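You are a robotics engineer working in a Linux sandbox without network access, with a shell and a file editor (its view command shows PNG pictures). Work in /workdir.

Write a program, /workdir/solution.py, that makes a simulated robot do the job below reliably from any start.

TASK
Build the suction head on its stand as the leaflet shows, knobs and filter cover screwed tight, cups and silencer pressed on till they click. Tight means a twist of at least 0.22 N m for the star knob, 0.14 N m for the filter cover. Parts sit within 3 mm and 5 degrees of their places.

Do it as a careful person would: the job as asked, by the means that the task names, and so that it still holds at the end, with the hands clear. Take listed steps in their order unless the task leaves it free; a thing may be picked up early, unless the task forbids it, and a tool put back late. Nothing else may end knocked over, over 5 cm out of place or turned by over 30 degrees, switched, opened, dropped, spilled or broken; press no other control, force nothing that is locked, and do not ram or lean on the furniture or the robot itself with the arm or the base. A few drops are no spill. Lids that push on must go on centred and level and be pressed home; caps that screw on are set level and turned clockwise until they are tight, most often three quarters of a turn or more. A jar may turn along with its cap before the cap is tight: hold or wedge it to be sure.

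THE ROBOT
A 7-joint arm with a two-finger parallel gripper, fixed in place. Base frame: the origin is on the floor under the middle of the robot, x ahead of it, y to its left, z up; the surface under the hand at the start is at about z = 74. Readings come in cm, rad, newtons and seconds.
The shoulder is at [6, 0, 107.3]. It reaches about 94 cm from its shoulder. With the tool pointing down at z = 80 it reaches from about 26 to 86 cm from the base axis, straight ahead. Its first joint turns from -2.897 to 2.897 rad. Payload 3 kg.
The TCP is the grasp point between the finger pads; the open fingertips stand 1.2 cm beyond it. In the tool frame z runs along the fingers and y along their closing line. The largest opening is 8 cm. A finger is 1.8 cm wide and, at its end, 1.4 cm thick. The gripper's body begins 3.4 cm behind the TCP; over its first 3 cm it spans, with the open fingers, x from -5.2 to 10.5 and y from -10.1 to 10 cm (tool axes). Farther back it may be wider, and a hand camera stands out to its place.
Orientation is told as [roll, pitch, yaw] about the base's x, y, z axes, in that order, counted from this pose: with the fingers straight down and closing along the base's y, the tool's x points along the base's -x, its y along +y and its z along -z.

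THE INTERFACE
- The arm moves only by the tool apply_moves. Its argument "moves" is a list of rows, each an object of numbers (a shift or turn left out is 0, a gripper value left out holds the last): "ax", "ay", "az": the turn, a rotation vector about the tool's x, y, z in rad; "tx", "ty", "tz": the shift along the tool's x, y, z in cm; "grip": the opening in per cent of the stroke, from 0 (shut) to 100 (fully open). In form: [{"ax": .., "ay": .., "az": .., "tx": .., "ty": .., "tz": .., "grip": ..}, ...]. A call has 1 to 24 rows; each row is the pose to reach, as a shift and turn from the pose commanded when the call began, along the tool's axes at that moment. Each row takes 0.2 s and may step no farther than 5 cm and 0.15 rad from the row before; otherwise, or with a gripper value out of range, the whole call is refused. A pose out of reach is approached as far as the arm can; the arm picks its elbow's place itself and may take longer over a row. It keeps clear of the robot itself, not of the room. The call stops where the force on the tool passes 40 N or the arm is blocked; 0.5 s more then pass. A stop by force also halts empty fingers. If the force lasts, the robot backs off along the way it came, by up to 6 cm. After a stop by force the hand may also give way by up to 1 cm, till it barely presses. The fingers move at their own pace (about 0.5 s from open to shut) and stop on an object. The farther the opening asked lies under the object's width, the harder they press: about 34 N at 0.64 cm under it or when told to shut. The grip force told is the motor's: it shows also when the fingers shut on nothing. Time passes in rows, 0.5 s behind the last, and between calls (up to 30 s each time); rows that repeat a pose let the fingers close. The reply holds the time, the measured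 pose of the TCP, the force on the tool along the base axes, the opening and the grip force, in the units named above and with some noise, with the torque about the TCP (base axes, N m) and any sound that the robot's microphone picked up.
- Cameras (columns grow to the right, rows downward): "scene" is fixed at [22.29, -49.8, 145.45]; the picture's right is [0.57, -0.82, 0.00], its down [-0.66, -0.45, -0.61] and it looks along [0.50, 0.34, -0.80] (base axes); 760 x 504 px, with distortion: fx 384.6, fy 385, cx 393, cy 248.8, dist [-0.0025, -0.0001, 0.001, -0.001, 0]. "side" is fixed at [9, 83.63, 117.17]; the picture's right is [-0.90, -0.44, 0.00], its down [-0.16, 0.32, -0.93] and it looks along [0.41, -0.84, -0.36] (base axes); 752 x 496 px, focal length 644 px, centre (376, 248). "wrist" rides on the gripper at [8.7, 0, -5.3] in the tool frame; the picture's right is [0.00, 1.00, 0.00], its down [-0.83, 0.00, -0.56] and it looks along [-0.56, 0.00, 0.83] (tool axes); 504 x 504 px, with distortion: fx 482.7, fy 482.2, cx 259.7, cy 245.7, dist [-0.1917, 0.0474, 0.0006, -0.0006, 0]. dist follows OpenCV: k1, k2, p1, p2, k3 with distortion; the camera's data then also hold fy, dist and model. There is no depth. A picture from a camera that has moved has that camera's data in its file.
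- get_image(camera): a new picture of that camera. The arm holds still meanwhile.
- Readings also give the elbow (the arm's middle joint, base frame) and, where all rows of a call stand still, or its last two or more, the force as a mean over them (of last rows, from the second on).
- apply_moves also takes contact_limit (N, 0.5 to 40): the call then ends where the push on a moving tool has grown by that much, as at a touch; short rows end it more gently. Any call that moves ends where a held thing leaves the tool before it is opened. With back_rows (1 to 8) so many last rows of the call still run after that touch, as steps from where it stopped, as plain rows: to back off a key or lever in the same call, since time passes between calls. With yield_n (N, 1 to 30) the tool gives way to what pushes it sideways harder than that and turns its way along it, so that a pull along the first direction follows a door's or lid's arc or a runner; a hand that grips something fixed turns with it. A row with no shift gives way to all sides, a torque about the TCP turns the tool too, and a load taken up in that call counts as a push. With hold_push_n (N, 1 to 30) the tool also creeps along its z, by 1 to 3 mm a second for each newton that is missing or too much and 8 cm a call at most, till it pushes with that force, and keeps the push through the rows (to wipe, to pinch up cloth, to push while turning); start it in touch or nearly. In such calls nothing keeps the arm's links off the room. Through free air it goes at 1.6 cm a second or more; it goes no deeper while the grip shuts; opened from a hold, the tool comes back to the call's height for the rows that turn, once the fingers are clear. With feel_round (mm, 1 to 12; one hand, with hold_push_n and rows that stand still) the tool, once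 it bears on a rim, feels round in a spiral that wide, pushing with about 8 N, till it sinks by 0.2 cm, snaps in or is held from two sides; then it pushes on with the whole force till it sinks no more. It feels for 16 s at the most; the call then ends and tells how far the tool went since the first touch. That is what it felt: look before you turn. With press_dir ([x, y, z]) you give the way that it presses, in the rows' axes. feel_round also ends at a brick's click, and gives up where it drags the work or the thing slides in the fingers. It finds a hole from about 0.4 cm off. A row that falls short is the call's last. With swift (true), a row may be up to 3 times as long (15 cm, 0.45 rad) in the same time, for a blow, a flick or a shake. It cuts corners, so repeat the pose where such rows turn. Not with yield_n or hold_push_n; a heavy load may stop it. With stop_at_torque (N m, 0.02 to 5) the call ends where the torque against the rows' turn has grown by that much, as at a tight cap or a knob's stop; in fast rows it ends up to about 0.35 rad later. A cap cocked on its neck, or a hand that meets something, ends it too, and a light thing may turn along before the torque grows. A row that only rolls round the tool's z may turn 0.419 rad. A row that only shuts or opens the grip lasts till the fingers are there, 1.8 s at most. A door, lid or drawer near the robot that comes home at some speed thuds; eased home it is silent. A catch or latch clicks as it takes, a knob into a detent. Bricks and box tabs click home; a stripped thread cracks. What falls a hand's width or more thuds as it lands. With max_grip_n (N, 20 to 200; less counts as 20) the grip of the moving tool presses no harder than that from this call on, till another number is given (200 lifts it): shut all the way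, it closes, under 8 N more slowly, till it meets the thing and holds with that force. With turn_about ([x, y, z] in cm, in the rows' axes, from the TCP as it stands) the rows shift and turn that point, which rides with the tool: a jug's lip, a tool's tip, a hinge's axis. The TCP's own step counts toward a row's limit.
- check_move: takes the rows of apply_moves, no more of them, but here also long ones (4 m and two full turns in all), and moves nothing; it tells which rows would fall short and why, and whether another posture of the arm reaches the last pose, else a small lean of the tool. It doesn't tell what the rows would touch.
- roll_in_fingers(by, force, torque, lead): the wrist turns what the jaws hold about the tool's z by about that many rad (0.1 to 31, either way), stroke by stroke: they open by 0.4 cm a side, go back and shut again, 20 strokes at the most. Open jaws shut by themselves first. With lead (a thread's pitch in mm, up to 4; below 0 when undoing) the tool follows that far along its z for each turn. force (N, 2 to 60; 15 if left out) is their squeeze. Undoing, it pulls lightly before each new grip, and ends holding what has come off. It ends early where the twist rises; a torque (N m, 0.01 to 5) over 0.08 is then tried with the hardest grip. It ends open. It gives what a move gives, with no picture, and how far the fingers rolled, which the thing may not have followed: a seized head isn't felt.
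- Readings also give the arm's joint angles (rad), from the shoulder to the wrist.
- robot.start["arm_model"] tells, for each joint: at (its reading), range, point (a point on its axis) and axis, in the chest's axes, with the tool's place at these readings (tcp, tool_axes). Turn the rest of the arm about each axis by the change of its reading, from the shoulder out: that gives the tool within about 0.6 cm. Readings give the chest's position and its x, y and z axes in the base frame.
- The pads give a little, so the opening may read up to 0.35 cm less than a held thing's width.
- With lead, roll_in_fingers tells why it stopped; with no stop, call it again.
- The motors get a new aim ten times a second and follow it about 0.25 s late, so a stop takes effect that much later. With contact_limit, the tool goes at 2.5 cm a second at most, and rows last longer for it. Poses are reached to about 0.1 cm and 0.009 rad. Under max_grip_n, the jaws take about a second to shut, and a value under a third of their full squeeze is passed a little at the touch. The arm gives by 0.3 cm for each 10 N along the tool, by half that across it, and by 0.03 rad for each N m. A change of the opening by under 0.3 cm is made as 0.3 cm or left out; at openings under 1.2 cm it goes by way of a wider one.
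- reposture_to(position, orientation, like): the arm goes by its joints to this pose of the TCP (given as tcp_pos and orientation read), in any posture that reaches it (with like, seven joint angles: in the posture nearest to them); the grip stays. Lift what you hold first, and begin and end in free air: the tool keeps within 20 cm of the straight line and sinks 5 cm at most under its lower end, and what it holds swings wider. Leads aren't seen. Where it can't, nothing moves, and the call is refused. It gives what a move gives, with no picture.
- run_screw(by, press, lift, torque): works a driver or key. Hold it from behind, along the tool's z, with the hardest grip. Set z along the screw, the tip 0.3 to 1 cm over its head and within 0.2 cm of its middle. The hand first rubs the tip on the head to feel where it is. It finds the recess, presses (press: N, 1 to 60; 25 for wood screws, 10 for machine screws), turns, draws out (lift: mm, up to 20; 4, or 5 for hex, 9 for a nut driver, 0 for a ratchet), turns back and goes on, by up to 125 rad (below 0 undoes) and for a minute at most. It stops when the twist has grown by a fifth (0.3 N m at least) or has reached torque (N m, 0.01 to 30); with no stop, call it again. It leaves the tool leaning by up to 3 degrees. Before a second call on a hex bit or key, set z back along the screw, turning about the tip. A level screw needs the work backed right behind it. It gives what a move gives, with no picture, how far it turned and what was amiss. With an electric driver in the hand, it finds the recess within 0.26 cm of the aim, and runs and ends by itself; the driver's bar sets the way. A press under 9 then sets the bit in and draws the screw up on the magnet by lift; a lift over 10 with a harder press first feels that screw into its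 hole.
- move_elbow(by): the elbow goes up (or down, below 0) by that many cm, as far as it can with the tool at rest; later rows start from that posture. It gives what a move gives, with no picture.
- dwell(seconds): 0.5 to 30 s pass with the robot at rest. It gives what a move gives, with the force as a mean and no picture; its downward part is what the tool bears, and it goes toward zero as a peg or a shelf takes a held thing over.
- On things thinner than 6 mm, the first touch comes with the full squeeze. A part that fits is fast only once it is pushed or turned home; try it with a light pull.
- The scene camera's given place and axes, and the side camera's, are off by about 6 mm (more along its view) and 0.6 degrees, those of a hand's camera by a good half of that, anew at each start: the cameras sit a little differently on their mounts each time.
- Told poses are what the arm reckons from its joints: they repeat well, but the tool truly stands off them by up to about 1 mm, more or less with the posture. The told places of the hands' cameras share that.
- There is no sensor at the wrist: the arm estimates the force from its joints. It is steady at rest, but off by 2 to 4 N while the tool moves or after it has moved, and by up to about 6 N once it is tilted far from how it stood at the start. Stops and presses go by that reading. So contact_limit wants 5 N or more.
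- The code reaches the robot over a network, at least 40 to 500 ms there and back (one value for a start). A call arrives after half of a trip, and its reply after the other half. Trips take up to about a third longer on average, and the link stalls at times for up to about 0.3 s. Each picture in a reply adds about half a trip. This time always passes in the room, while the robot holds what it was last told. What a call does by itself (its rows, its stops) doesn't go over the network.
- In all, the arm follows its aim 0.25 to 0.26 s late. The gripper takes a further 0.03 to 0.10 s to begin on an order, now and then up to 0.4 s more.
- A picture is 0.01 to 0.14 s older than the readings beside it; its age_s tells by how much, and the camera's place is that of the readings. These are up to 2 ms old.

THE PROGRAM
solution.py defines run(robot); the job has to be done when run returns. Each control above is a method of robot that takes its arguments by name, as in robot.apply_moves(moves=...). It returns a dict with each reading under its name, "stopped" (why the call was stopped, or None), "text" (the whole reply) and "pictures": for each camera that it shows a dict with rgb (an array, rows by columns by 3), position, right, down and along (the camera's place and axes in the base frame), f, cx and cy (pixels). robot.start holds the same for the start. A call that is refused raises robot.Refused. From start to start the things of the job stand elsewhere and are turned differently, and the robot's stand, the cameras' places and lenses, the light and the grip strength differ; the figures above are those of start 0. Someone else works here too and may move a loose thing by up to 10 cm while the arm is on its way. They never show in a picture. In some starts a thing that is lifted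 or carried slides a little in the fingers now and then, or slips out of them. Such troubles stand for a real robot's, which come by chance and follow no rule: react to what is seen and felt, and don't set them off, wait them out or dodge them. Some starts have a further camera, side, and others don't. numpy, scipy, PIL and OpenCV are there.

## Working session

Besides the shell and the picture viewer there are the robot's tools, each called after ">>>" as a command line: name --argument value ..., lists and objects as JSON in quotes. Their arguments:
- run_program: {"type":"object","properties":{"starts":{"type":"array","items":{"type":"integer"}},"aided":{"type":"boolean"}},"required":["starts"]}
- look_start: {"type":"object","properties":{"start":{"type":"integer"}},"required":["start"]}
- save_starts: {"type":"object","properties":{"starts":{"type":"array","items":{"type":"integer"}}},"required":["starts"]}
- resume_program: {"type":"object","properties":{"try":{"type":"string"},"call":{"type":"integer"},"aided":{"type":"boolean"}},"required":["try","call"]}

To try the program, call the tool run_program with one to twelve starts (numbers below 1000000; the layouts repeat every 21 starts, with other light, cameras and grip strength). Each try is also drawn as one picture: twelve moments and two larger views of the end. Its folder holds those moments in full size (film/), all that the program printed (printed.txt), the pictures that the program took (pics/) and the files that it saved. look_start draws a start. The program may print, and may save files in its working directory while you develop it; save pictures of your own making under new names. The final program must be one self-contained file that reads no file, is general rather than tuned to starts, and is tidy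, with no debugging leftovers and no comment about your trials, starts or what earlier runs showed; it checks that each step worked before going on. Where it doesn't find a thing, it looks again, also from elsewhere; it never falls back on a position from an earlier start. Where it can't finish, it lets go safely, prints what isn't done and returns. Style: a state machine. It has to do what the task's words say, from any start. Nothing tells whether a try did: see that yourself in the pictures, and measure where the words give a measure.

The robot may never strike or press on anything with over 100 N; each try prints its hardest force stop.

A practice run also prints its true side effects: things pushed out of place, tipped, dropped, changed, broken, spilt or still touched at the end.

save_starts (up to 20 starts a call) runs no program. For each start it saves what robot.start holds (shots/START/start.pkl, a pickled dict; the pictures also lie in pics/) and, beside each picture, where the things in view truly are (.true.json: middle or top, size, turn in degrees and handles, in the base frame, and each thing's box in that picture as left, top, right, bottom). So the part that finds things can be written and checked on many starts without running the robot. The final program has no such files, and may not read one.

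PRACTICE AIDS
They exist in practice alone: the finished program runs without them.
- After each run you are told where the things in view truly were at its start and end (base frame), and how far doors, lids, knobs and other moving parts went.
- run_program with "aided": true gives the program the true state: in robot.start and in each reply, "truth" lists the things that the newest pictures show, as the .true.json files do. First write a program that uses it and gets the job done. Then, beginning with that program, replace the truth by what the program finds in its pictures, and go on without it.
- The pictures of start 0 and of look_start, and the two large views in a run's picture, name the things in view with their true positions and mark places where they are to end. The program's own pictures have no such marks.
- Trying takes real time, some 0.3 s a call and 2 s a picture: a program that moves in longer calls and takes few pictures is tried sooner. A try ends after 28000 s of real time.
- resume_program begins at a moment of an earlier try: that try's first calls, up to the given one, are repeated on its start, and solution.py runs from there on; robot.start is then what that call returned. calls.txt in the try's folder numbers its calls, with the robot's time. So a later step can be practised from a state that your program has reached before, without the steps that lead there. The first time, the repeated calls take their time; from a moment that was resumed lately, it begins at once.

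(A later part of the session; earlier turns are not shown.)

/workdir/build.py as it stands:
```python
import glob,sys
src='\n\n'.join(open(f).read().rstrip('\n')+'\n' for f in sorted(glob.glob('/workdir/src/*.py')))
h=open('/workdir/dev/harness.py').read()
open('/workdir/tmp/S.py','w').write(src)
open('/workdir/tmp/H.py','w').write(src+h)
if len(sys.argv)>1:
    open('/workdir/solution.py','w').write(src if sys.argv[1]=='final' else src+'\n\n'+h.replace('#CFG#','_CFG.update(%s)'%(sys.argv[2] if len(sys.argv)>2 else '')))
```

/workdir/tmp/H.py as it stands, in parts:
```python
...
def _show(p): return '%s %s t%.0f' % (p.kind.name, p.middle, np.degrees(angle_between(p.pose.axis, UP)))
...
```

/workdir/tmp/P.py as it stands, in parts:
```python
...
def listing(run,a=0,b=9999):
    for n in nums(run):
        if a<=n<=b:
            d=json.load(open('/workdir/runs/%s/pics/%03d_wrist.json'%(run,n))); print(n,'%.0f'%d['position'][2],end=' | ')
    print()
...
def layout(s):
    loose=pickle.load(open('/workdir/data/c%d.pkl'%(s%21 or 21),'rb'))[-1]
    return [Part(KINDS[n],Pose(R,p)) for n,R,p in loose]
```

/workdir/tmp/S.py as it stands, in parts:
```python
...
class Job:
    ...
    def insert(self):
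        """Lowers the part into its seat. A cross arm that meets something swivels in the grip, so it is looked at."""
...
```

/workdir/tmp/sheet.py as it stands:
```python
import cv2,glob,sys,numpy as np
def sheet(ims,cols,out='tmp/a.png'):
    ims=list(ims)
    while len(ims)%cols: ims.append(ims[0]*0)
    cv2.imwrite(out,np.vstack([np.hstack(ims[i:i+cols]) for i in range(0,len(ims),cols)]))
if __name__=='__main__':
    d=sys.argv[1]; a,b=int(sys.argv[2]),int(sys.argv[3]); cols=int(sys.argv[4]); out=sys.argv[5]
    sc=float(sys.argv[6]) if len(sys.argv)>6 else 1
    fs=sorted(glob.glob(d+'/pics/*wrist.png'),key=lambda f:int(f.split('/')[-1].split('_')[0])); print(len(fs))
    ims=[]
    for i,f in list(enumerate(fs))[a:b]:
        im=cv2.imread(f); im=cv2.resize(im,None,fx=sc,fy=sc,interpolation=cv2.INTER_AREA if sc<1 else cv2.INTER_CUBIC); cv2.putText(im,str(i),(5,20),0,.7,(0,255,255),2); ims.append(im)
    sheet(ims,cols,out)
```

```bash
cd /workdir; cat src/d_vision2.py
```

```text
# ---------------------------------------------------------------- recognising parts

def flat(offsets):
    return np.pad(offsets, ((0, 0), (0, 1)))


def coils(spring, view, slide):
    """How well the stripes on a spring's near side suit its coils, from 0 to 1, at each slide in the picture."""
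    turns = bearing(spring.pose.inv(view.pose.p)) + np.linspace(-0.8, 0.8, 5)[:, None]
    heights = np.arange(0.25, 2.35, 0.1)
    points = np.stack(np.broadcast_arrays(0.67 * np.cos(turns), 0.67 * np.sin(turns), heights), -1)
    tone = np.sqrt(sample(view.photo.rgb, view.pixels(spring.pose(points)) + slide[:, None]).mean(3))
    tone -= tone.mean(2, keepdims=True)
    wave = np.exp(1j * (turns - 2 * np.pi * heights / COIL_PITCH))
    return np.sqrt(2) * np.abs((tone * wave).mean((1, 2))) / (tone.std((1, 2)) + 0.08)


def evidence(part, views, shifts=np.zeros((1, 3)), blockers=()):
    """For the part at each of shifts: how well its edges show, and how much of its tint lies inside and outside it."""
    total, weights = np.zeros((3, len(shifts))), 0.0
    for view in views:
        points, tangents = part.edges(view.pose.p)
        few = slice(None, None, len(points) // 100 + 1)
        points, tangents, (inner, outer) = points[few], tangents[few], part.probes(view.pose.p)
        seen = view.shows(np.vstack([points, inner, outer]), blockers)
        on_edge, inside, outside = np.split(seen, [len(points), len(points) + len(inner)])
        if on_edge.mean() > 0.15 and inside.any() and outside.any():
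            slide = (view.pixels(part.middle + shifts) - view.pixels(part.middle))[:, None]
            uv, normals = view.outline(points[on_edge], tangents[on_edge])
            edges = view.agreement(uv + slide, normals).mean(1)
            if part.kind is SPRING:
                edges += 0.75 * np.maximum(coils(part, view, slide) - edges, 0.0)
            tints = [sample(view.photo.tint(part.kind.tint), view.pixels(probes) + slide).mean(1)
                     for probes in (inner[inside], outer[outside])]
            total += on_edge.mean() ** 2 * np.array([edges, *tints])
            weights += on_edge.mean() ** 2
    return total / (weights + 0.05 * len(views) + 0.01)


def likeness(part, views, shifts=np.zeros((1, 3)), blockers=()):
    """How much the views look like the part at each of shifts, from 0 to 1.

    Right under the hand nothing looks pale, and glare can bleach brass, which then has only its crisp edges."""
    edges, inside, outside = evidence(part, views, shifts, blockers)
    shaded = part.kind.tint == "pale" and all(np.linalg.norm(view.pose.p - part.middle) < 20.0 for view in views)
    weight = 0.0 if shaded else 0.6 if part.kind.tint in COLOURS and part.kind is not COVER else 0.3
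    score = np.maximum(edges, 0) ** (1 - weight) * np.maximum(inside - 0.6 * outside, 0) ** weight
    return np.maximum(score, 2.0 * edges - 1.2) if part.kind.tint == "golden" else score


def slid(part, views, shifts, blockers=()):
    """The part at the best of shifts: (likeness, part)."""
    scores = likeness(part, views, shifts, blockers)
    return scores.max(), part.shifted(shifts[scores.argmax()])


def polished(part, views, blockers=(), propped=False):
    """A loose part fitted to the views, at its present tilt and height unless it is propped up: (likeness, part)."""
    spread = [0.3, 0.3, 0.15, 0.15, 0.15] if propped else [0.3, 0.3, 0.01, 1e-4, 1e-4]
    fitted = fit(part, views, spread + [1e-4 if part.standing and part.shape.round else 0.15], (4, 3, 3, 2), blockers)
    score, rough = (likeness(option, views, blockers=blockers)[0] for option in (fitted, part))
    return (score, fitted) if score > rough - 0.06 else (rough, part)


def relocated(part, views, reach, blockers=()):
    """A loose part found again within reach of where it was: (likeness, part)."""
    _, part = slid(part, views, flat(lattice(reach, 0.1)), blockers)
    propped = min(abs(np.degrees(part.tilt) - tilt) for tilt in part.kind.tilts) > 8
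    return polished(part, views, blockers, propped)


def right_way_round(part, views):
    """The part, or the same turned end for end if its two ends have like outlines and the views show that."""
    return max(part, part.flipped(), key=lambda end: outline_score(end, views)) if part.kind is SILENCER else part


def pinch(held):
    """The point of a held part that lies between the pads."""
    return min((held.pose([post, 0.0, held.kind.hold]) for post in held.kind.posts), key=np.linalg.norm)


def in_hand(held, tool, view):
    """A held part, given in the tool frame, after any slide or swivel that the view shows: (likeness, part).

    Its rounded corners make it look a little higher than it is, so only a clear difference counts."""
    expected, long = held.placed(tool), held.kind is ARM
    frame = Pose(turn_z(yaw_and_lean(tool.R)[0]), tool(pinch(held)))
    rises, best = np.arange(-1.6, 0.3, 0.05), (-np.inf, None)
    for pitch, yaw in itertools.product(np.arange(-12, 13) * 0.03, np.arange(-5, 6) * 0.035) if long else [(0.0, 0.0)]:
        swivel = turn(pitch * frame.R[:, 1]) @ turn(yaw * expected.pose.axis)
        option = expected.at(expected.pose.turned_about(frame.p, swivel))
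        edges, inside, outside = evidence(option, [view], np.outer(rises, UP))
        colour = (inside - outside) * (held.kind.tint in COLOURS)
        merits = edges + 0.5 * colour - 0.1 * np.abs(rises - 0.1) - 0.5 * abs(pitch)
        best = max(best, (merits.max(), option.shifted(rises[merits.argmax()] * UP)), key=first)
    spread = [0.08 if long else 0.01, 0.04, 0.2, 1e-4, 0.01 if long else 1e-4, 0.05 if held.kind.period else 1e-4]
    part = fit(best[1], [view], spread, (5, 5, 3, 2), frame=frame)
    score = max(likeness(part, [view])[0], evidence(part, [view])[0, 0])
    rise = (part.pose(held.pose.inv(pinch(held))) - frame.p)[2]
    return score, part.shifted(-UP * (rise if rise > -0.2 else 0.1)).placed(tool.inv)


def resting(kind, R, spot, level):
    """A part turned by R, with its middle over spot and its lowest point at that level."""
    middle = R @ kind.shape.middle
    return Part(kind, Pose(R, [spot[0] - middle[0], spot[1] - middle[1], level - (kind.shape.corners @ R[2]).min()]))


def attitudes(kind, tilt):
    """The turns of a kind of part that rests at that tilt."""
    if tilt % 180 == 0:
        yaws = np.arange(0, kind.period + 0.01, min(0.18, 0.7 / kind.shape.radius))
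    else:
        period = np.pi if kind.two_way and tilt == 90 else 2 * np.pi
        yaws = np.arange(0, period, min(np.pi / 10, 0.8 / kind.shape.radius))
    return [turn_z(yaw) @ turn([np.radians(tilt), 0.0, 0.0]) for yaw in yaws]


def outline_score(thing, views):
    """How much of a thing's edges the views bear out."""
    total = 0.0
    for view in views:
        points, tangents = thing.edges(view.pose.p)
        seen = view.shows(points)
        total += (view.agreement(*view.outline(points[seen], tangents[seen])) - 0.3).sum()
    return total


def best_views(views, point, count):
    """The views that show the surroundings of a point best."""
    around = point + flat(lattice(1.6, 0.8))
    merits = np.array([view.shows(around).mean() ** 2 / np.linalg.norm(view.pose.p - point) for view in views])
    return [views[i] for i in np.argsort(-merits)[:count] if merits[i] > 0]


def match(kind, views, spot, level, off_board):
    """The part of a kind that the views show best near a spot, which is so far off a board: (likeness, part)."""
    shifts, nudges = flat(lattice(1.3, 0.22)), flat(lattice(0.25, 0.08))
    levels = [level + rise for rise, near in ((0.0, off_board > -1.5), (BOARD_TOP, off_board < 1.7)) if near]
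    best = (-1.0, None)
    for tilt in kind.tilts + kind.propped * bool(-1.5 < off_board < max(1.7, 0.8 * kind.shape.radius)):
        propped = tilt in kind.propped
        tried = [slid(resting(kind, R, spot, level), views, shifts)
                 for R in attitudes(kind, tilt) for level in (levels[:1] if propped else levels)]
        for _, part in sorted(tried, key=first, reverse=True)[:2]:
            score, part = polished(slid(part, views, nudges)[1], views, propped=propped)
            best = max(best, (score - 0.02 * bool(tilt) - 0.03 * propped, part), key=first)
        if best[0] > 0.85:
            break
    return best[0], right_way_round(best[1], views)


def overlap(a, b):
    return min(a.distance(b.middle), b.distance(a.middle), np.linalg.norm(a.middle - b.middle) - 0.9) < 0.3


# ---------------------------------------------------------------- the bench

class Plan:
    """A grid on the table's plane, in the stand's axes."""

    CELL = 0.4

    def __init__(self, frame):
        self.frame = frame
        x, y = np.meshgrid(np.arange(-32, 50, self.CELL), np.arange(-70, 70, self.CELL), indexing="ij")
        self.points = frame(np.stack([x, y, 0 * x], -1))
        self.corner = np.array([x[0, 0], y[0, 0]])

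    def index(self, points):
        """Column and row of the points' cells."""
        return ((self.frame.inv(points)[..., :2] - self.corner) / self.CELL)[..., ::-1]

    def cells(self, points):
        """The same as rows and columns to index with."""
        return tuple(np.clip(self.index(points)[..., ::-1], 0, np.array(self.points.shape[:2]) - 1).astype(int).T)

    def peak(self, cells):
        return self.points.reshape(-1, 3)[cells.argmax()]

    def mean(self, views, images, height):
        """The mean of the views' images at each cell, lifted to that height; 0 where nothing is seen."""
        total, count = 0.0, 1e-6
        for view, image in zip(views, images):
            uv = view.pixels(self.points + height * UP)
            seen = sample(view.open, uv, cv2.INTER_NEAREST)
            total, count = total + seen * sample(image.astype(np.float32), uv), count + seen
        return (total / count).astype(np.float32)

    def disc(self, radius):
        size = 2 * int(radius / self.CELL + 0.5) + 1
        return cv2.getStructuringElement(cv2.MORPH_ELLIPSE, (size, size))

    def search(self, cells, yaws, pattern, allowed=1):
        """Where a pattern, given as weights over x and y, answers best to the cells: (score, pose)."""
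        offsets = np.moveaxis(np.mgrid[-62:63, -62:63], 0, -1) * self.CELL
        best = (-np.inf, None)
        for yaw in yaws:
            kernel = pattern(*np.moveaxis(offsets @ turn_z(yaw)[:2, :2], -1, 0))
            scores = cv2.filter2D(cells, -1, kernel, borderType=cv2.BORDER_CONSTANT) * allowed
            best = max(best, (scores.max(), Pose(self.frame.R @ turn_z(yaw), self.peak(scores))), key=first)
        return best


def share(mask):
    return mask / mask.sum()


def find_table(plan, views):
    """The cells of the table's top: from the stand outward, up to the first row or column that is hardly bare."""
    bare = plan.mean(views, [view.photo.bare for view in views], 0.0)
    column, row = plan.index(plan.frame.p).astype(int)

    def span(profile, middle):
        ends = np.concatenate([[0], np.flatnonzero(profile < 0.15), [len(profile)]])
        return slice(ends[ends < middle - 30].max() + 1, ends[ends > middle + 30].min())

    rows = span(bare[:, column - 130:column + 130].mean(1), row)
    table = np.zeros(bare.shape, np.uint8)
    table[rows, span(bare[rows].mean(0), column)] = 1
    return table


def find_leaflet(plan, views, table):
    """The leaflet, found by its foot: a long edge with plain table before it and print behind it."""
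    def pattern(x, y):
        wide = np.abs(y) < LEAFLET.solids[0].half[1]
        edge, behind, before = np.abs(x) < 0.3, (x > 1) & (x < 12), (x < -0.8) & (x > -3)
        return share(wide & edge) + share(wide & behind) - 2 * share(wide & before)

    busy = plan.mean(views, [view.photo.busy for view in views], 0.0)
    _, foot = plan.search(busy, np.arange(-0.6, 0.6, 0.015), pattern, cv2.erode(table, plan.disc(6.0), borderValue=0))
    leaflet = fit(Thing(LEAFLET, foot @ Pose(LEAFLET_LEAN)), views, [1, 1, 0.02, 1e-4, 1e-4, 0.03], (12, 6, 3))
    options = [leaflet.shifted(aside * leaflet.pose.R[:, 1]) for aside in np.arange(-8, 8, 0.15)]
    return options[np.sum([[outline_score(option, [view]) for option in options] for view in views], 0).argmax()]


def find_tray(shape, plan, views, dark, allowed):
    """The tray of that shape, where the plan is darker than round about; or None."""
    def pattern(x, y):
        outside = np.maximum(np.abs(x) - shape.solids[0].half[0], np.abs(y) - shape.solids[0].half[1])
        return share((outside < 0) & (outside > -2.5)) - share((outside > 0.2) & (outside < 1.8))

    score, pose = plan.search(dark, np.arange(0, np.pi, 0.05), pattern, allowed)
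    if score < 0.2:
        return None
    near = best_views(views, pose.p, 5)
    board = fit(Thing(Shape(shape.solids[0]), pose), near, [1, 1, 0.01, 1e-4, 1e-4, 0.1], (10, 5, 3, 2))
    trays = [Thing(shape, board.pose @ Pose(turn_z(yaw))) for yaw in (0.0, np.pi)]
    return max(trays, key=lambda tray: outline_score(tray, near))


def carve(plan, views, known):
    """Per cell, the height above which some view looked through to the bare table or to a known thing."""
    clear = [view.photo.bare | cv2.dilate(view.cover(known), np.ones((11, 11))) for view in views]
    ground = plan.mean(views, clear, 0.0) > 0.55
    heights = np.full(ground.shape, TALLEST, np.float32)
    for view, image in zip(views, clear):
        seen = sample(image & view.open, view.pixels(plan.points), cv2.INTER_NEAREST) & ground
        rise, (column, row) = view.pose.p[2] - plan.frame.p[2], plan.index(view.pose.p)
        for height in np.arange(0.0, min(TALLEST, rise - 3.0), 1.0):
            s = 1 - height / rise
            shrink = np.array([[s, 0, (1 - s) * column], [0, s, (1 - s) * row]])
            free = cv2.warpAffine(seen * 255, shrink, seen.shape[::-1]) > 250
            heights[free] = np.minimum(heights[free], height)
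    return heights


class Bench:
    """What is known of the table and of everything on it."""

    def __init__(self, stand, views, seats):
        self.stand, self.seats = stand, seats
        self.level = stand.pose.p[2]
        self.plan = Plan(stand.pose)
        self.table = find_table(self.plan, views)
        self.leaflet = find_leaflet(self.plan, views, self.table)
        self.trays, self.loose, self.guesses, self.doubts, self.clutter = [], [], [], [], np.zeros((0, 3))
        self.missed = []        # parts that were not there when the hand came for them

    @property
    def boards(self):
        return [self.stand] + self.trays

    @property
    def fitted(self):
        return [seat.part for seat in self.seats if seat.part]

    def carrier(self, seat):
        if seat.carrier is None:
            return self.stand
        return seat.carrier.part or self.seated(seat.carrier, seat.carrier.home)

    def seated(self, seat, height):
        """A seat's part with its foot at that height."""
        return Part(seat.kind, self.carrier(seat).pose @ Pose(p=[seat.x, seat.y, height]))

    def lacks(self, kind):
        """Whether fewer loose parts of a kind are clearly seen than there are empty seats for them."""
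        empty = sum(seat.kind is kind and not seat.part for seat in self.seats)
        return sum(part.kind is kind and part not in self.guesses for part in self.loose) < empty

    def times_missed(self, part):
        return sum(other.kind is part.kind and overlap(part, other) for other in self.missed)

    def open_table(self, margin):
        """The cells that lie so far inside the table's edges, and not under the leaflet."""
        x, y, z = np.moveaxis(self.leaflet.pose.inv(self.plan.points), -1, 0)
        covered = (np.abs(y) < LEAFLET.solids[0].half[1] + 0.5) & (x > -1.0) & (z < 8.5)
        return cv2.erode(self.table, self.plan.disc(margin)) * ~covered

    def finished_head(self):
        return [seat.part or self.seated(seat, seat.home) for seat in self.seats]

    def room(self, parts=None):
        """The room with these loose parts in it, or with all."""
        things = [*self.boards, self.leaflet, *self.fitted, *(self.loose if parts is None else parts)]
        cloud = np.vstack([self.clutter] + [thing.skin() for thing in things])
        on_boards = np.min([board.off_board(cloud) for board in self.boards], axis=0) < 0.01
        cloud = cloud[~on_boards | (cloud[:, 2] > self.level + BOARD_TOP + 0.1)]
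        return Room(self.level, self.boards, np.vstack([cloud] + [board.board_rim() for board in self.boards]))

    def study(self, views):
        """Finds the trays, the parts that are still to be fitted, and whatever else stands on the table."""
        views = [view.without([self.leaflet]) for view in views]
        around = [view.without([Thing(Shape(*STAND.solids[1:]), self.stand.pose)] + self.fitted) for view in views]
        self.trays, self.loose, self.guesses, self.doubts = [], [], [], []
        self.find_trays(around)
        self.find_parts((ARM, CUP), around, np.zeros(self.table.shape))
        _, labels, stats, _ = cv2.connectedComponentsWithStats((self.clutter_heights(views) > 0).astype(np.uint8))
        bulky = (labels > 0) & (stats[labels, 4] * Plan.CELL ** 2 > 35.0)
        self.find_parts((SILENCER, EJECTOR, COLLAR, COVER, KNOB, FILTER, SPRING), around,
                        cv2.dilate(bulky.astype(np.uint8), self.plan.disc(0.8)))
        solid = self.clutter_heights(views)[::2, ::2, None] >= np.arange(1.0, TALLEST, 0.8)
        row, column, layer = np.nonzero(solid & ~ndimage.binary_erosion(solid))
        self.clutter = self.plan.points[2 * row, 2 * column] + np.outer(1.0 + 0.8 * layer, UP)

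    def find_trays(self, views):
        dark = self.plan.mean(views, (-np.log(np.clip(view.photo.hsv()[2], 0.4, 1.5)) for view in views), BOARD_TOP)
        allowed = cv2.erode(self.table, self.plan.disc(5.0))
        for shape in TRAYS:
            allowed[self.boards[-1].off_board(self.plan.points) < 4.0] = 0
            self.trays += filter(None, [find_tray(shape, self.plan, views, dark, allowed)])

    def find_parts(self, kinds, views, doubtful):
        """Adds the missing parts of these kinds to the loose ones; doubtful are the cells that bulky things take up."""
        wanted = [seat.kind for seat in self.seats if not seat.part]
        unexplained, sure, found = [1 - view.traced(self.boards) for view in views], self.loose, []
        for kind in filter(wanted.count, kinds):
            unexplained = [mask & (1 - cv2.dilate(view.cover(sure), np.ones((7, 7))))
                           for view, mask in zip(views, unexplained)]
            scored = self.candidates(kind, wanted.count(kind), views, unexplained, doubtful)
            sure = [part for score, part in scored[:wanted.count(kind)] if score > 0.65]
            found += [(score - 0.1 * max(0, self.times_missed(part) - 1), part) for score, part in scored]
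        for score, part in sorted(found, key=first, reverse=True):
            if part.kind in wanted and not any(overlap(part, other) for other in self.loose):
                if score > LEAST_GUESS:
                    wanted.remove(part.kind)
                    self.loose.append(part)
                if score < LEAST_LIKENESS:
                    self.guesses.append(part)
                if score > 0.2 and (score < 0.62 or part.tilt > 0.1):
                    self.doubts.append(part.middle)

    def clues(self, kind, views, unexplained):
        """Per cell in reach, how much of a kind's tint shows there; long grey lines are edges of other things."""
        plan, grey = self.plan, kind.tint not in COLOURS
        images = (view.photo.tint(kind.tint) * mask * (view.photo.busy if grey else 1.0)
                  for view, mask in zip(views, unexplained))
        clues = plan.mean(views, images, 1.0 + 0.3 * kind.shape.middle[2])
        if grey:
            clues -= np.maximum(*(ndimage.grey_opening(clues, line) for line in ((1, 21), (21, 1))))
        return clues * self.open_table(0.8) * (np.linalg.norm(plan.points[..., :2], axis=2) < 98.0)

    def candidates(self, kind, count, views, unexplained, doubtful):
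        """Scored parts of a kind, the best first, wherever its tint shows in the views."""
        plan, disc = self.plan, self.plan.disc(min(kind.shape.radius, 2.0) - 0.3)
        clues = self.clues(kind, views, unexplained) * (1 - 0.85 * doubtful)
        clues = cv2.GaussianBlur(cv2.filter2D(clues, -1, share(disc)), (0, 0), 1.0)
        found, good_clues, faintest = [], [], 0.02
        while len(found) < count + 16 and clues.max() > faintest:
            clue, spot, doubt = clues.max(), plan.peak(clues), doubtful.flat[clues.argmax()]
            if kind is ARM:
                labels = cv2.connectedComponents((clues > 0.7 * clue).astype(np.uint8))[1]
                patch = labels == labels.flat[clues.argmax()]
                spot = plan.points[patch].mean(0)
                clues[cv2.dilate(patch.astype(np.uint8), plan.disc(1.2)) > 0] = 0
            clues[np.linalg.norm(plan.points - spot, axis=2) < 1.8] = 0
            off_board = min(board.off_board(spot) for board in self.boards)
            score, part = match(kind, best_views(views, spot + UP, 4), spot, self.level, off_board)
            found.append((score - 0.15 * doubt, part))
            if found[-1][0] > 0.55 and not any(overlap(part, other) for _, other in found[:-1]):
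                good_clues.append(clue)
                faintest = 0.5 * clue if len(good_clues) == count else faintest
                clues[part.distance(plan.points + UP) < 1.0] = 0
        return sorted(found, key=first, reverse=True)

    def clutter_heights(self, views):
        """Per cell, the height of whatever stands on the table and is not known otherwise."""
        plan = self.plan
        heights = carve(plan, views, self.boards + self.fitted + self.loose) * self.open_table(2.0)
        for thing in [self.stand] + self.loose:
            heights[thing.distance(plan.points + UP) < 1.5] = 0
        return cv2.morphologyEx(heights, cv2.MORPH_OPEN, plan.disc(0.8))

    def space(self, part):
        """Per cell, how far the table is bare all round, once the head is built and leaving out one part."""
        plan, free = self.plan, cv2.erode(self.table, self.plan.disc(max(3.0, 0.5 * part.shape.radius)), borderValue=0)
        cloud = self.room([other for other in self.loose if other is not part] + self.finished_head()).cloud
        free[plan.cells(cloud)] = 0
        for board in self.boards:
            free[board.off_board(plan.points) < 0] = 0
        return cv2.distanceTransform(free, cv2.DIST_L2, 5) * plan.CELL

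    def parking_spots(self, part, shun=None):
        """Places on the bare table where there is room to set a part down and take it again, the best first."""
        plan, space = self.plan, self.space(part)
        reach = np.linalg.norm(plan.points[..., :2], axis=2)
        way = np.linalg.norm(plan.points - part.middle, axis=2)
        merit = np.minimum(space, 9.0) - 0.05 * way - 0.3 * np.maximum(np.abs(reach - 55) - 10, 0)
        merit[(space < min(part.shape.radius, 3.5) + 1.5) | (reach > 76)] = -np.inf
        if shun is not None:
            merit[np.linalg.norm(plan.points - shun, axis=2) < 16.0 + part.shape.radius] = -np.inf
        spots = []
        while len(spots) < 12 and np.isfinite(merit.max()):
            spots.append(plan.peak(merit))
            merit[np.linalg.norm(plan.points - spots[-1], axis=2) < 5.0] = -np.inf
        return spots
```

```bash
cd /workdir; for s in 5016 5018; do echo == $s; wc -l runs/036_start$s/calls.txt; ls runs/036_start$s/pics | wc -l; ls runs/036_start$s; grep -n -v "apply_moves\|get_image" runs/036_start$s/calls.txt | head; head -5 runs/036_start$s/calls.txt | cut -c1-250; done; cat tmp/P.py; cat tmp/D.py; cat tmp/y6.py
```

```text
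== 5016
885 runs/036_start5016/calls.txt
790
calls.txt
film
film.png
pics
printed.txt
solution.py
1 0.9 s apply_moves
2 1.1 s get_image
3 1.7 s get_image
4 4.3 s apply_moves
5 4.7 s get_image
== 5018
1117 runs/036_start5018/calls.txt
674
calls.txt
film
film.png
pics
printed.txt
solution.py
1 0.8 s apply_moves
2 0.8 s get_image
3 1.2 s get_image
4 3.4 s apply_moves
5 3.5 s get_image
"""offline views from a run's pics"""
import sys,json,glob,re,os
sys.path.insert(0,'/workdir/tmp')
import H
from H import *
from PIL import Image
CAM=Pose(np.stack([[0,1,0],unit([-0.83,0,-0.56]),SIGHT_LINE],1),LENS)
def pic(run,n):
    f='/workdir/runs/%s/pics/%03d_wrist'%(run,n)
    d=json.load(open(f+'.json')); d['rgb']=np.array(Image.open(f+'.png').convert('RGB')); return d
def nums(run): return sorted(int(os.path.basename(f).split('_')[0]) for f in glob.glob('/workdir/runs/%s/pics/*_wrist.png'%run))
def view(run,n,mount=Pose(),white=None,width=8.0):
    p=pic(run,n); v=View(p); tool=v.told@CAM.inv
    v=View(p,mount,white,Thing(fingers(width),tool)); v.n=n; v.tool=tool; return v
def listing(run,a=0,b=9999):
    for n in nums(run):
        if a<=n<=b:
            d=json.load(open('/workdir/runs/%s/pics/%03d_wrist.json'%(run,n))); print(n,'%.0f'%d['position'][2],end=' | ')
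    print()
def first_bench(run,upto):
    ns=[n for n in nums(run) if 0<n<=upto]
    g=view(run,ns[0]); score,pose=stand_guess(g); assert score>0.36
    views=[view(run,n) for n in ns[1:]]; stand=Thing(STAND,pose)
    for spread in (0.4,0.4,0.01):
        near=[v for v in views if v.shows(stand.pose([[0,0,BEAM_TOP]]))[0]]
        if spread<.1: stand=stand.shifted(UP*(74.0-stand.pose.p[2]))
        stand,mount=calibrate(stand,near,spread); white=table_colour(stand,near)
        for v in views: v.pose,v.photo=v.told@mount,Photo(v.photo.rgb,white)
    return Bench(stand,views,seats_in_order()),views,mount,white
def draw(v,things,name=None,zoom=1):
    im=cv2.resize(v.photo.rgb,None,fx=zoom,fy=zoom,interpolation=cv2.INTER_CUBIC)
    for t in things:
        for u in v.pixels(t.edges(v.pose.p)[0]): cv2.circle(im,tuple(int(round(c)) for c in (u+.5)*zoom-.5),0 if zoom<2 else 1,(255,0,255),-1)
    if name: Image.fromarray(im).save(name)
    return im
def crops(views,point,things,name,half=60,zoom=3):
    rows=[]
    for th in ([],things):
        row=[]
        for v in views:
            im=draw(v,th,None,zoom); u=(v.pixels(np.array(point,float))*zoom).astype(int); h=half*zoom
            im=cv2.copyMakeBorder(im,h,h,h,h,0); u=np.clip(u,0,504*zoom-1); c=im[u[1]:u[1]+2*h,u[0]:u[0]+2*h].copy()
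            cv2.putText(c,str(getattr(v,'n','')),(4,16),0,.6,(255,255,0),2); row.append(c)
        rows.append(np.hstack(row))
    Image.fromarray(np.vstack(rows)).save(name)
class _A: pass
def planner(s):
    import pickle
    a=_A(); a.robot=_A(); a.robot.start=pickle.load(open('/workdir/shots/%d/start.pkl'%(s%21),'rb')); pl=Planner(a)
    def at(p): a.aim=p; a.joints=pl.postures([p])[0][0]
    pl.at=at; at(Pose(tool_axes(0),[45,0,107])); return pl
def say(m,b):
    if m is None: return print('NO MOVE')
    print('>>',H._show(m.part),'to','seat' if m.seat else 'DRAG %s'%m.grip.pull if isinstance(m.grip,Drag) else 'table %d'%m.tilt,'yaw/lean',np.array(yaw_and_lean(m.grip.tool.R)),'open',m.grip.opening,'slant %.2f'%m.grip.slant,'at',b.stand.pose.inv(m.part.middle),'tool',m.grip.tool.p,flush=True)
def spy_scores(b,names,top=7):
    f=Bench.candidates
    def g(self,kind,*a):
        r=f(self,kind,*a)
        if kind.name in names:
            for s,p in r[:top]: print('   %.2f'%s,H._show(p),b.stand.pose.inv(p.middle))
        return r
    Bench.candidates=g
def mark(b,n):
    for s in b.seats[:n]: s.part=b.seated(s,s.home); s.done=True
import pickle
def all_runs():
    seen={}
    for d in sorted(glob.glob('/workdir/runs/*_start*')):
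        run=os.path.basename(d); s=int(run.split('start')[1]); ns=nums(run)
        if len(ns)<26 or run<'015' or not os.path.exists(d+'/pics/002_scene.png') and not os.path.exists(d+'/pics/001_scene.png'): continue
        z=[json.load(open('%s/pics/%03d_wrist.json'%(d,n)))['position'][2] for n in ns[:25]]
        if sum(x>109 for x in z[1:21])>=17: seen[s]=run
    return seen
def first_groups(run):
    ns=[n for n in nums(run) if n>0]; gaps=np.diff(ns); cut=[i+1 for i,g in enumerate(gaps) if g>5]
    return ns[:cut[0]],ns[cut[0]:cut[1]-1] if len(cut)>1 else []
def scene(run):
    f='/workdir/data/s_%s.pk'%run; a,c=first_groups(run)
    if not os.path.exists(f):
        b,views,mount,white=first_bench(run,a[-1]); H._dump((b.stand,b.table,b.leaflet,mount,white),f)
    b=Bench.__new__(Bench); b.stand,b.table,b.leaflet,mount,white=H._load(f)
    b.seats=seats_in_order(); b.level=b.stand.pose.p[2]; b.plan=Plan(b.stand.pose); b.trays,b.loose,b.doubts,b.clutter=[],[],[],np.zeros((0,3)); b.missed=[]; b.guesses=[]
    return b,[view(run,n,mount,white) for n in a[1:]],[view(run,n,mount,white) for n in c]
KINDS={k.name:k for k in (ARM, CUP, SILENCER, EJECTOR, COLLAR, COVER, KNOB, FILTER, SPRING)}
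def layout(s):
    loose=pickle.load(open('/workdir/data/c%d.pkl'%(s%21 or 21),'rb'))[-1]
    return [Part(KINDS[n],Pose(R,p)) for n,R,p in loose]
from S import *
import pickle,time,json,glob
from sheet import sheet
np.set_printoptions(precision=2,suppress=True,linewidth=170)
def raw(i): return pickle.load(open(f'/workdir/data/{i}.pkl','rb'))
def truth(i):
    T=[]
    for f in glob.glob(f'/workdir/shots/{i}/pics/*.true.json'):
        for t in json.load(open(f))['things']:
            if t['centre'] not in [u['centre'] for u in T]: T.append(t)
    return T
def data(i,white=None):
    d=raw(i); c=pickle.load(open('/workdir/data/cal.pkl','rb'))[i]
    vs=[View(e[0],Pose(*c['mount']),c['white'],Thing(fingers(8.0),Pose(e[1],e[2]))) for e in d['rec']]
    return vs,Thing(STAND,Pose(*c['stand']))
def overlay(v,things,z=2,crop=None,centre=None,col=(255,0,255)):
    im=cv2.resize(((v.photo.rgb[:,:,::-1]/255.)**.75*255).astype(np.uint8),None,fx=z,fy=z,interpolation=cv2.INTER_CUBIC)
    for t in things:
        pts,_=t.edges(v.pose.p); uv=v.pixels(pts[v.shows(pts)])
        for u in uv: cv2.circle(im,tuple(np.round(((u+.5)*z-.5)*8).astype(int)),6,col,-1,cv2.LINE_AA,3)
    if crop:
        c=(v.pixels(things[0].pose(things[0].shape.middle) if centre is None else centre)+.5)*z
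        im=cv2.getRectSubPix(im,(crop,crop),tuple(c))
    return im
NAMES={'cross arm':ARM,'plunger spring':SPRING,'brass collar':COLLAR,'filter element':FILTER,'vacuum ejector':EJECTOR,'star knob':KNOB,'bellows cup':CUP}
KINDS = (ARM, CUP, SILENCER, EJECTOR, COLLAR, COVER, KNOB, FILTER, SPRING)
import sys; sys.path.insert(0,'/workdir/tmp')
from P import *
D={int(os.path.basename(f)[:-3]):H._load(f) for f in glob.glob('/workdir/tmp/y5_%s/*.pk'%sys.argv[1])}
T='/workdir/data/layouts.pk'
if not os.path.exists(T):
    L={}
    for l in range(21):
        pool=layout(l)+[p for s in D if s%21==l for p in D[s][2]]; keep=[]
        n=lambda p:sum(q.kind is p.kind and np.linalg.norm(q.middle-p.middle)<.5 for q in pool)
        want=[s.kind for s in seats_in_order()]
        for p in sorted(pool,key=n,reverse=True):
            if p.kind in want and not any(np.linalg.norm(q.middle-p.middle)<1 for q in keep): keep.append(p); want.remove(p.kind)
        L[l]=keep; print(l,len(keep),[(H._show(p),n(p)) for p in keep if n(p)<2])
    H._dump(L,T)
L=H._load(T); tr=collections.defaultdict(list); fa=collections.defaultdict(list); wrong=[]
for s,(run,got,loose,doubts,t) in sorted(D.items()):
    lay=L[s%21]
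    same=lambda p,q:p.kind is q.kind and np.linalg.norm(p.middle-q.middle)<.6
    for q in lay:
        c=[(sc,p) for sc,p in got if same(p,q)]; sc,p=max(c,key=first) if c else (0,q)
        tr[q.kind.name,'stand' if q.standing else 'lying'].append((round(sc,2),s))
        if not any(same(p,q) and abs(p.tilt-q.tilt)<.3 for p in loose): wrong.append((s,'missed',H._show(q),round(sc,2)))
    for p in loose:
        if not any(same(p,q) for q in lay): wrong.append((s,'phantom',H._show(p)))
    for sc,p in got:
        if not any(overlap(p,q) for q in lay): fa[p.kind.name,'stand' if p.standing else 'lying'].append((round(sc,2),s))
F=lambda l:' '.join('%.2f/%d'%x for x in l)
for k in sorted(set(tr)|set(fa)): print('%-20s'%' '.join(k),'n=%d med %.2f'%(len(tr[k]),np.median([x[0] for x in tr[k]] or [0])),'low:',F(sorted(tr[k])[:5]),' || false:',F(sorted(fa[k])[::-1][:5]))
for w in wrong: print(*w)
print('cpu',np.mean([d[4] for d in D.values()]),'doubts',np.mean([len(d[3]) for d in D.values()]))
```

View /workdir/runs/036_start5016/film.png

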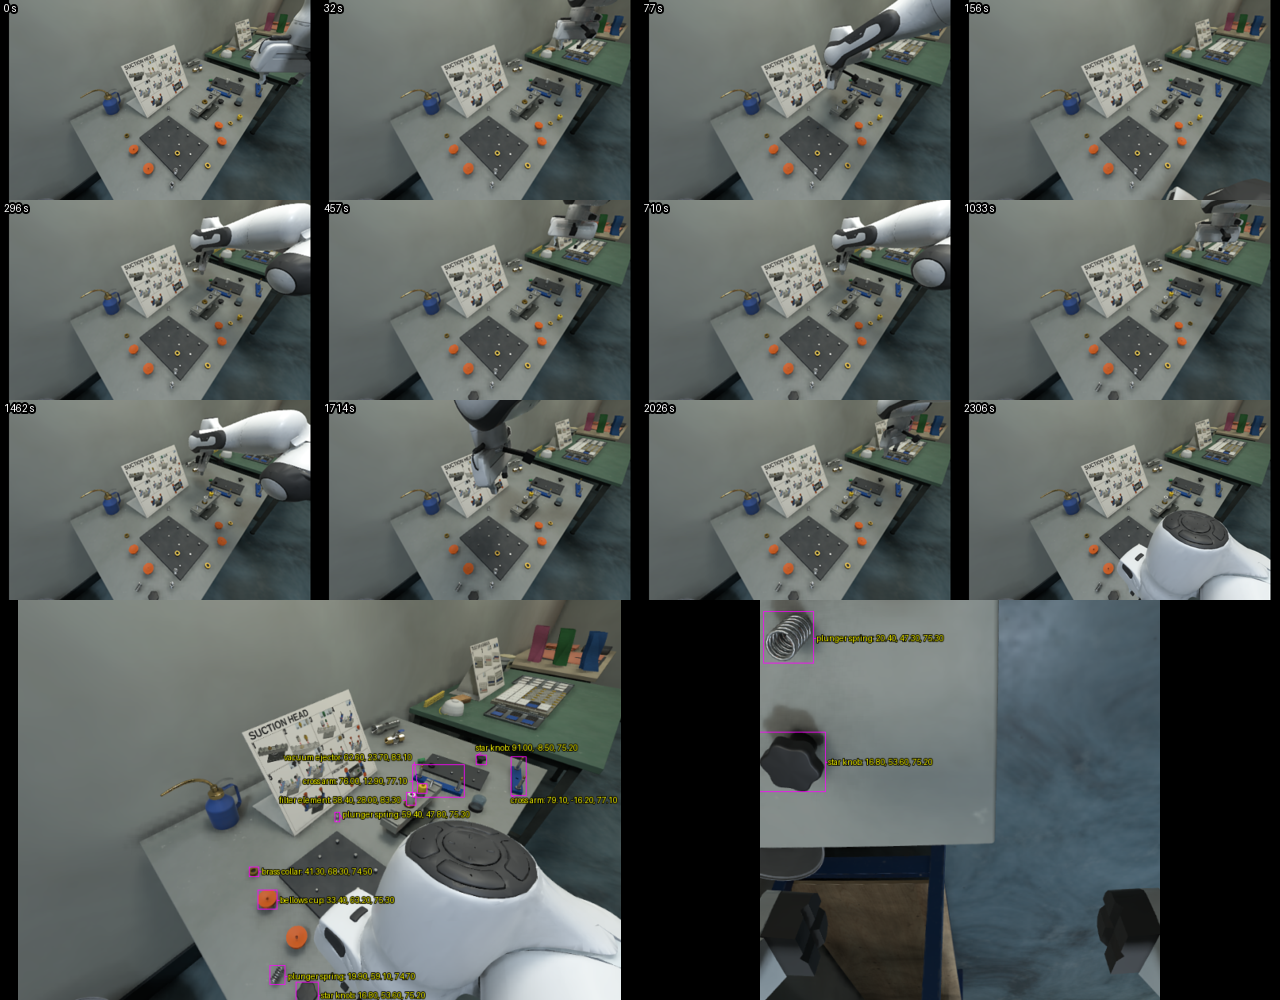

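```bash
cd /workdir; python3 build.py >/dev/null; cat > tmp/z1.py <<'E'
import sys; sys.path.insert(0,'/workdir/tmp')
from P import *
for r in ('036_start5016','036_start5018'):
    print(r); listing(r)
for p in layout(18): print(H._show(p))
E
python3 tmp/z1.py; grep -n "cover" runs/033_start123/log.txt | head -30; cat tmp/L.sh
```

```text
036_start5016
0 113 | 5 115 | 8 114 | 10 115 | 12 115 | 15 115 | 17 115 | 20 115 | 22 115 | 24 115 | 27 115 | 29 115 | 32 114 | 34 112 | 37 111 | 39 112 | 41 114 | 44 115 | 46 115 | 48 114 | 51 107 | 53 98 | 56 104 | 58 107 | 61 98 | 76 92 | 78 92 | 81 95 | 83 97 | 86 92 | 88 92 | 92 114 | 94 115 | 96 115 | 98 115 | 101 115 | 103 115 | 105 115 | 107 115 | 109 115 | 112 115 | 114 114 | 116 112 | 118 111 | 120 112 | 123 114 | 125 114 | 127 114 | 129 114 | 131 107 | 134 98 | 136 104 | 138 107 | 140 98 | 144 92 | 146 92 | 148 95 | 151 97 | 153 96 | 155 96 | 159 93 | 174 92 | 177 94 | 188 114 | 190 115 | 192 115 | 194 115 | 196 115 | 198 115 | 200 115 | 202 115 | 204 115 | 206 115 | 209 114 | 211 112 | 213 111 | 215 112 | 217 114 | 219 115 | 221 115 | 223 114 | 225 107 | 228 98 | 230 104 | 232 107 | 234 98 | 238 92 | 240 92 | 242 95 | 244 97 | 246 96 | 248 94 | 251 94 | 261 113 | 263 115 | 266 115 | 268 115 | 270 115 | 272 115 | 274 115 | 276 115 | 278 115 | 280 115 | 282 114 | 284 112 | 286 111 | 288 112 | 290 114 | 292 114 | 295 114 | 297 114 | 299 107 | 301 98 | 303 104 | 305 107 | 307 98 | 311 92 | 313 92 | 315 93 | 317 97 | 319 96 | 321 96 | 324 91 | 337 91 | 339 90 | 349 94 | 357 94 | 359 89 | 369 92 | 377 92 | 379 114 | 381 115 | 383 115 | 385 115 | 387 115 | 389 115 | 391 115 | 393 115 | 395 115 | 397 115 | 399 114 | 401 112 | 404 111 | 406 112 | 408 114 | 410 114 | 412 114 | 414 114 | 416 107 | 418 98 | 420 104 | 422 107 | 424 98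 | 428 92 | 430 92 | 433 95 | 435 95 | 437 96 | 439 96 | 443 114 | 445 115 | 447 115 | 449 115 | 451 115 | 453 115 | 455 115 | 457 115 | 459 115 | 461 115 | 463 114 | 465 112 | 467 111 | 469 112 | 471 114 | 473 115 | 475 115 | 477 114 | 479 107 | 481 98 | 484 104 | 486 107 | 488 98 | 491 92 | 493 92 | 497 96 | 499 91 | 501 92 | 503 92 | 506 114 | 508 115 | 510 115 | 513 115 | 515 115 | 517 115 | 519 115 | 521 115 | 523 115 | 525 115 | 527 115 | 529 113 | 531 111 | 533 112 | 535 114 | 537 114 | 539 114 | 541 114 | 543 107 | 545 98 | 547 104 | 549 107 | 551 98 | 555 92 | 557 92 | 560 95 | 562 95 | 564 96 | 566 96 | 569 114 | 571 115 | 574 115 | 576 115 | 578 115 | 580 115 | 582 115 | 584 115 | 586 115 | 588 115 | 590 114 | 592 112 | 594 111 | 596 112 | 598 114 | 600 115 | 602 115 | 604 114 | 606 107 | 608 98 | 610 104 | 612 107 | 614 98 | 618 92 | 620 92 | 622 97 | 625 93 | 627 96 | 629 96 | 632 114 | 634 115 | 636 115 | 638 115 | 641 115 | 643 115 | 645 115 | 647 115 | 649 115 | 651 115 | 653 114 | 655 112 | 657 111 | 659 112 | 661 114 | 663 114 | 665 114 | 667 114 | 669 107 | 671 98 | 673 104 | 675 107 | 677 98 | 681 92 | 683 92 | 685 95 | 687 95 | 689 95 | 691 95 | 693 96 | 695 96 | 698 114 | 700 115 | 702 115 | 704 115 | 706 115 | 708 115 | 710 115 | 713 115 | 715 115 | 717 115 | 719 114 | 721 112 | 723 111 | 725 112 | 727 114 | 729 114 | 731 114 | 733 114 | 735 107 | 737 98 | 739 104 | 741 107 | 743 98 | 746 92 | 748 92 | 752 94 | 754 95 | 756 96 | 758 96 | 761 114 | 763 115 | 765 115 | 767 115 | 769 115 | 771 115 | 773 115 | 775 115 | 777 115 | 779 115 | 781 114 | 783 112 | 785 111 | 787 112 | 789 114 | 791 115 | 793 115 | 795 114 | 798 107 | 800 98 | 802 104 | 804 107 | 806 98 | 809 92 | 811 92 | 813 97 | 815 91 | 817 96 | 819 96 | 823 114 | 825 115 | 827 115 | 829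 115 | 831 115 | 833 115 | 835 115 | 837 115 | 839 115 | 841 115 | 843 115 | 845 113 | 847 111 | 849 112 | 851 114 | 853 114 | 855 114 | 857 114 | 859 107 | 861 98 | 863 104 | 865 107 | 867 98 | 870 92 | 873 92 | 876 95 | 878 95 | 881 113 | 883 115 | 885 115 | 887 115 | 889 115 | 891 115 | 893 115 | 895 115 | 897 115 | 899 115 | 901 114 | 903 112 | 905 111 | 907 112 | 909 114 | 911 115 | 913 115 | 915 114 | 917 107 | 919 98 | 921 104 | 923 107 | 925 98 | 929 92 | 931 92 | 934 96 | 936 91 | 938 92 | 940 92 | 
036_start5018
0 115 | 5 115 | 8 115 | 10 115 | 12 115 | 15 115 | 17 115 | 19 115 | 22 115 | 24 115 | 26 115 | 29 115 | 31 115 | 33 115 | 36 114 | 38 115 | 40 115 | 43 115 | 45 115 | 47 114 | 50 107 | 52 100 | 55 104 | 57 107 | 60 98 | 74 95 | 76 95 | 79 95 | 81 93 | 84 95 | 86 95 | 88 95 | 91 95 | 93 95 | 95 95 | 98 95 | 100 95 | 103 87 | 118 87 | 121 91 | 135 91 | 139 91 | 154 83 | 158 90 | 167 94 | 176 94 | 178 89 | 188 94 | 196 94 | 199 90 | 208 97 | 217 97 | 266 91 | 280 85 | 282 91 | 296 83 | 298 89 | 308 96 | 316 96 | 324 91 | 333 96 | 339 91 | 342 96 | 345 91 | 354 96 | 360 91 | 363 96 | 366 89 | 375 94 | 383 94 | 456 90 | 465 94 | 473 94 | 540 89 | 549 98 | 558 98 | 561 83 | 574 83 | 576 89 | 585 98 | 595 98 | 597 88 | 610 88 | 612 88 | 627 88 | 629 91 | 642 83 | 644 89 | 654 98 | 663 98 | 665 115 | 667 115 | 669 115 | 672 115 | 674 115 | 676 115 | 678 115 | 680 115 | 682 115 | 684 115 | 686 115 | 688 115 | 690 114 | 692 115 | 694 115 | 696 115 | 698 115 | 700 114 | 702 107 | 704 100 | 706 104 | 708 107 | 710 98 | 713 95 | 715 95 | 717 96 | 719 95 | 723 115 | 725 115 | 727 115 | 729 115 | 731 115 | 733 115 | 735 115 | 737 115 | 739 115 | 741 115 | 743 115 | 745 115 | 747 114 | 749 115 | 751 115 | 753 115 | 755 115 | 757 115 | 760 107 | 762 100 | 764 104 | 766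 107 | 768 98 | 771 95 | 773 95 | 775 95 | 777 95 | 780 115 | 782 115 | 784 115 | 787 115 | 789 115 | 791 115 | 793 115 | 795 115 | 797 115 | 799 115 | 801 115 | 803 115 | 805 114 | 807 115 | 809 115 | 811 115 | 813 115 | 815 114 | 817 107 | 819 100 | 821 104 | 823 107 | 825 98 | 828 95 | 830 95 | 832 95 | 834 95 | 838 115 | 840 115 | 842 115 | 844 115 | 846 115 | 848 115 | 850 115 | 852 115 | 854 115 | 856 115 | 858 115 | 860 115 | 862 114 | 864 115 | 866 115 | 868 115 | 870 115 | 872 114 | 874 107 | 876 100 | 878 104 | 880 107 | 882 98 | 885 95 | 887 95 | 889 95 | 891 95 | 895 115 | 897 115 | 899 115 | 901 115 | 903 115 | 905 115 | 907 115 | 909 115 | 911 115 | 913 115 | 915 115 | 917 115 | 919 114 | 921 115 | 923 115 | 925 115 | 927 115 | 929 115 | 931 107 | 933 100 | 935 104 | 937 107 | 939 98 | 942 95 | 944 95 | 946 96 | 948 95 | 952 115 | 954 115 | 956 115 | 958 115 | 960 115 | 962 115 | 964 115 | 966 115 | 968 115 | 970 115 | 972 115 | 974 115 | 976 114 | 978 115 | 980 115 | 982 115 | 984 115 | 986 114 | 988 107 | 990 100 | 992 104 | 994 107 | 996 98 | 999 95 | 1001 95 | 1003 95 | 1005 95 | 1009 115 | 1011 115 | 1013 115 | 1015 115 | 1017 115 | 1019 115 | 1021 115 | 1023 115 | 1025 115 | 1027 115 | 1029 115 | 1031 115 | 1033 114 | 1035 115 | 1037 115 | 1039 115 | 1041 115 | 1043 115 | 1045 107 | 1047 100 | 1049 104 | 1051 107 | 1053 98 | 1056 95 | 1058 95 | 1060 95 | 1062 95 | 1066 115 | 1068 115 | 1070 115 | 1072 115 | 1074 115 | 1076 115 | 1078 115 | 1080 115 | 1082 115 | 1084 115 | 1086 115 | 1088 115 | 1090 114 | 1092 115 | 1094 115 | 1096 115 | 1098 115 | 1100 114 | 1102 107 | 1104 100 | 1106 104 | 1108 107 | 1110 98 | 1113 95 | 1115 95 | 1117 95 | 1119 95 | 1122 115 | 1125 115 | 1127 115 | 1129 115 | 1131 115 | 1133 115 | 1135 115 | 1137 115 | 1139 115 | 1141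 115 | 1143 115 | 1145 115 | 1147 114 | 1149 115 | 1151 115 | 1153 115 | 1155 115 | 1157 114 | 1159 107 | 1161 100 | 1163 104 | 1165 107 | 1167 98 | 1170 95 | 1172 95 | 1174 95 | 1176 96 | 
cup [37.37 24.02 75.21] t0
cup [46.33 22.58 75.21] t0
cup [25.59 56.11 75.21] t0
cup [33.37 63.18 75.21] t0
cross arm [76.05 12.86 76.95] t0
cross arm [ 79.1  -16.32  76.94] t0
collar [48.94 15.04 74.37] t0
collar [31.97 44.5  75.37] t0
ejector [51.81  9.49 75.95] t0
collar [41.32 68.26 74.37] t0
collar [27.38 32.58 74.37] t0
star knob [91.08 -8.62 75.09] t0
silencer [90.22 14.65 75.28] t61
star knob [65.41 15.13 75.09] t0
filter element [87.78  2.86 76.37] t0
filter cover [64.45  4.43 75.99] t0
spring [24.7  45.72 76.16] t0
spring [20.39 47.26 75.17] t0
spring [59.4  47.74 75.16] t0
spring [56.72 34.53 74.59] t90
283: 295  710.8   >> filter cover [64.44  4.45 76.13] t0 to seat yaw/lean [0.24 0.  ] open 5.3 slant 0.00 skew 0.00 at [-12.25 -18.44   2.13]
286: 297  714.0     relocated 0.63 filter cover [64.4   4.51 76.14] t0 moved [-0.04  0.06  0.  ] 
299: 306  730.7     in_hand 0.62 filter cover foot [ 0.   -0.    3.37] change [ 0. -0. -0.] [-0.  0.  0.] 
311: 314  746.5     seen_at filter cover 7.43 0.67
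1154: 923 1934.8     seen_at filter cover 7.0 0.68
#!/bin/bash
# L.sh run from to : compact log
awk -v a=$2 -v b=$3 '$1>=a && $1<=b' /workdir/runs/$1/log.txt | sed 's/      \. apply//; s/hold_push_n/hp/; s/stop_at_torque/st/; s/contact_limit/cl/; s/the force on the tool changed by as much as was asked/TOUCH/; s/the torque grew by the amount asked/TORQUE/' | { if [ -z "$4" ]; then sed 's/ q \[[^]]*\]//'; else cat; fi; } | sed 's/  */ /g' | cut -d' ' -f1,2,4- | cut -c1-220
```

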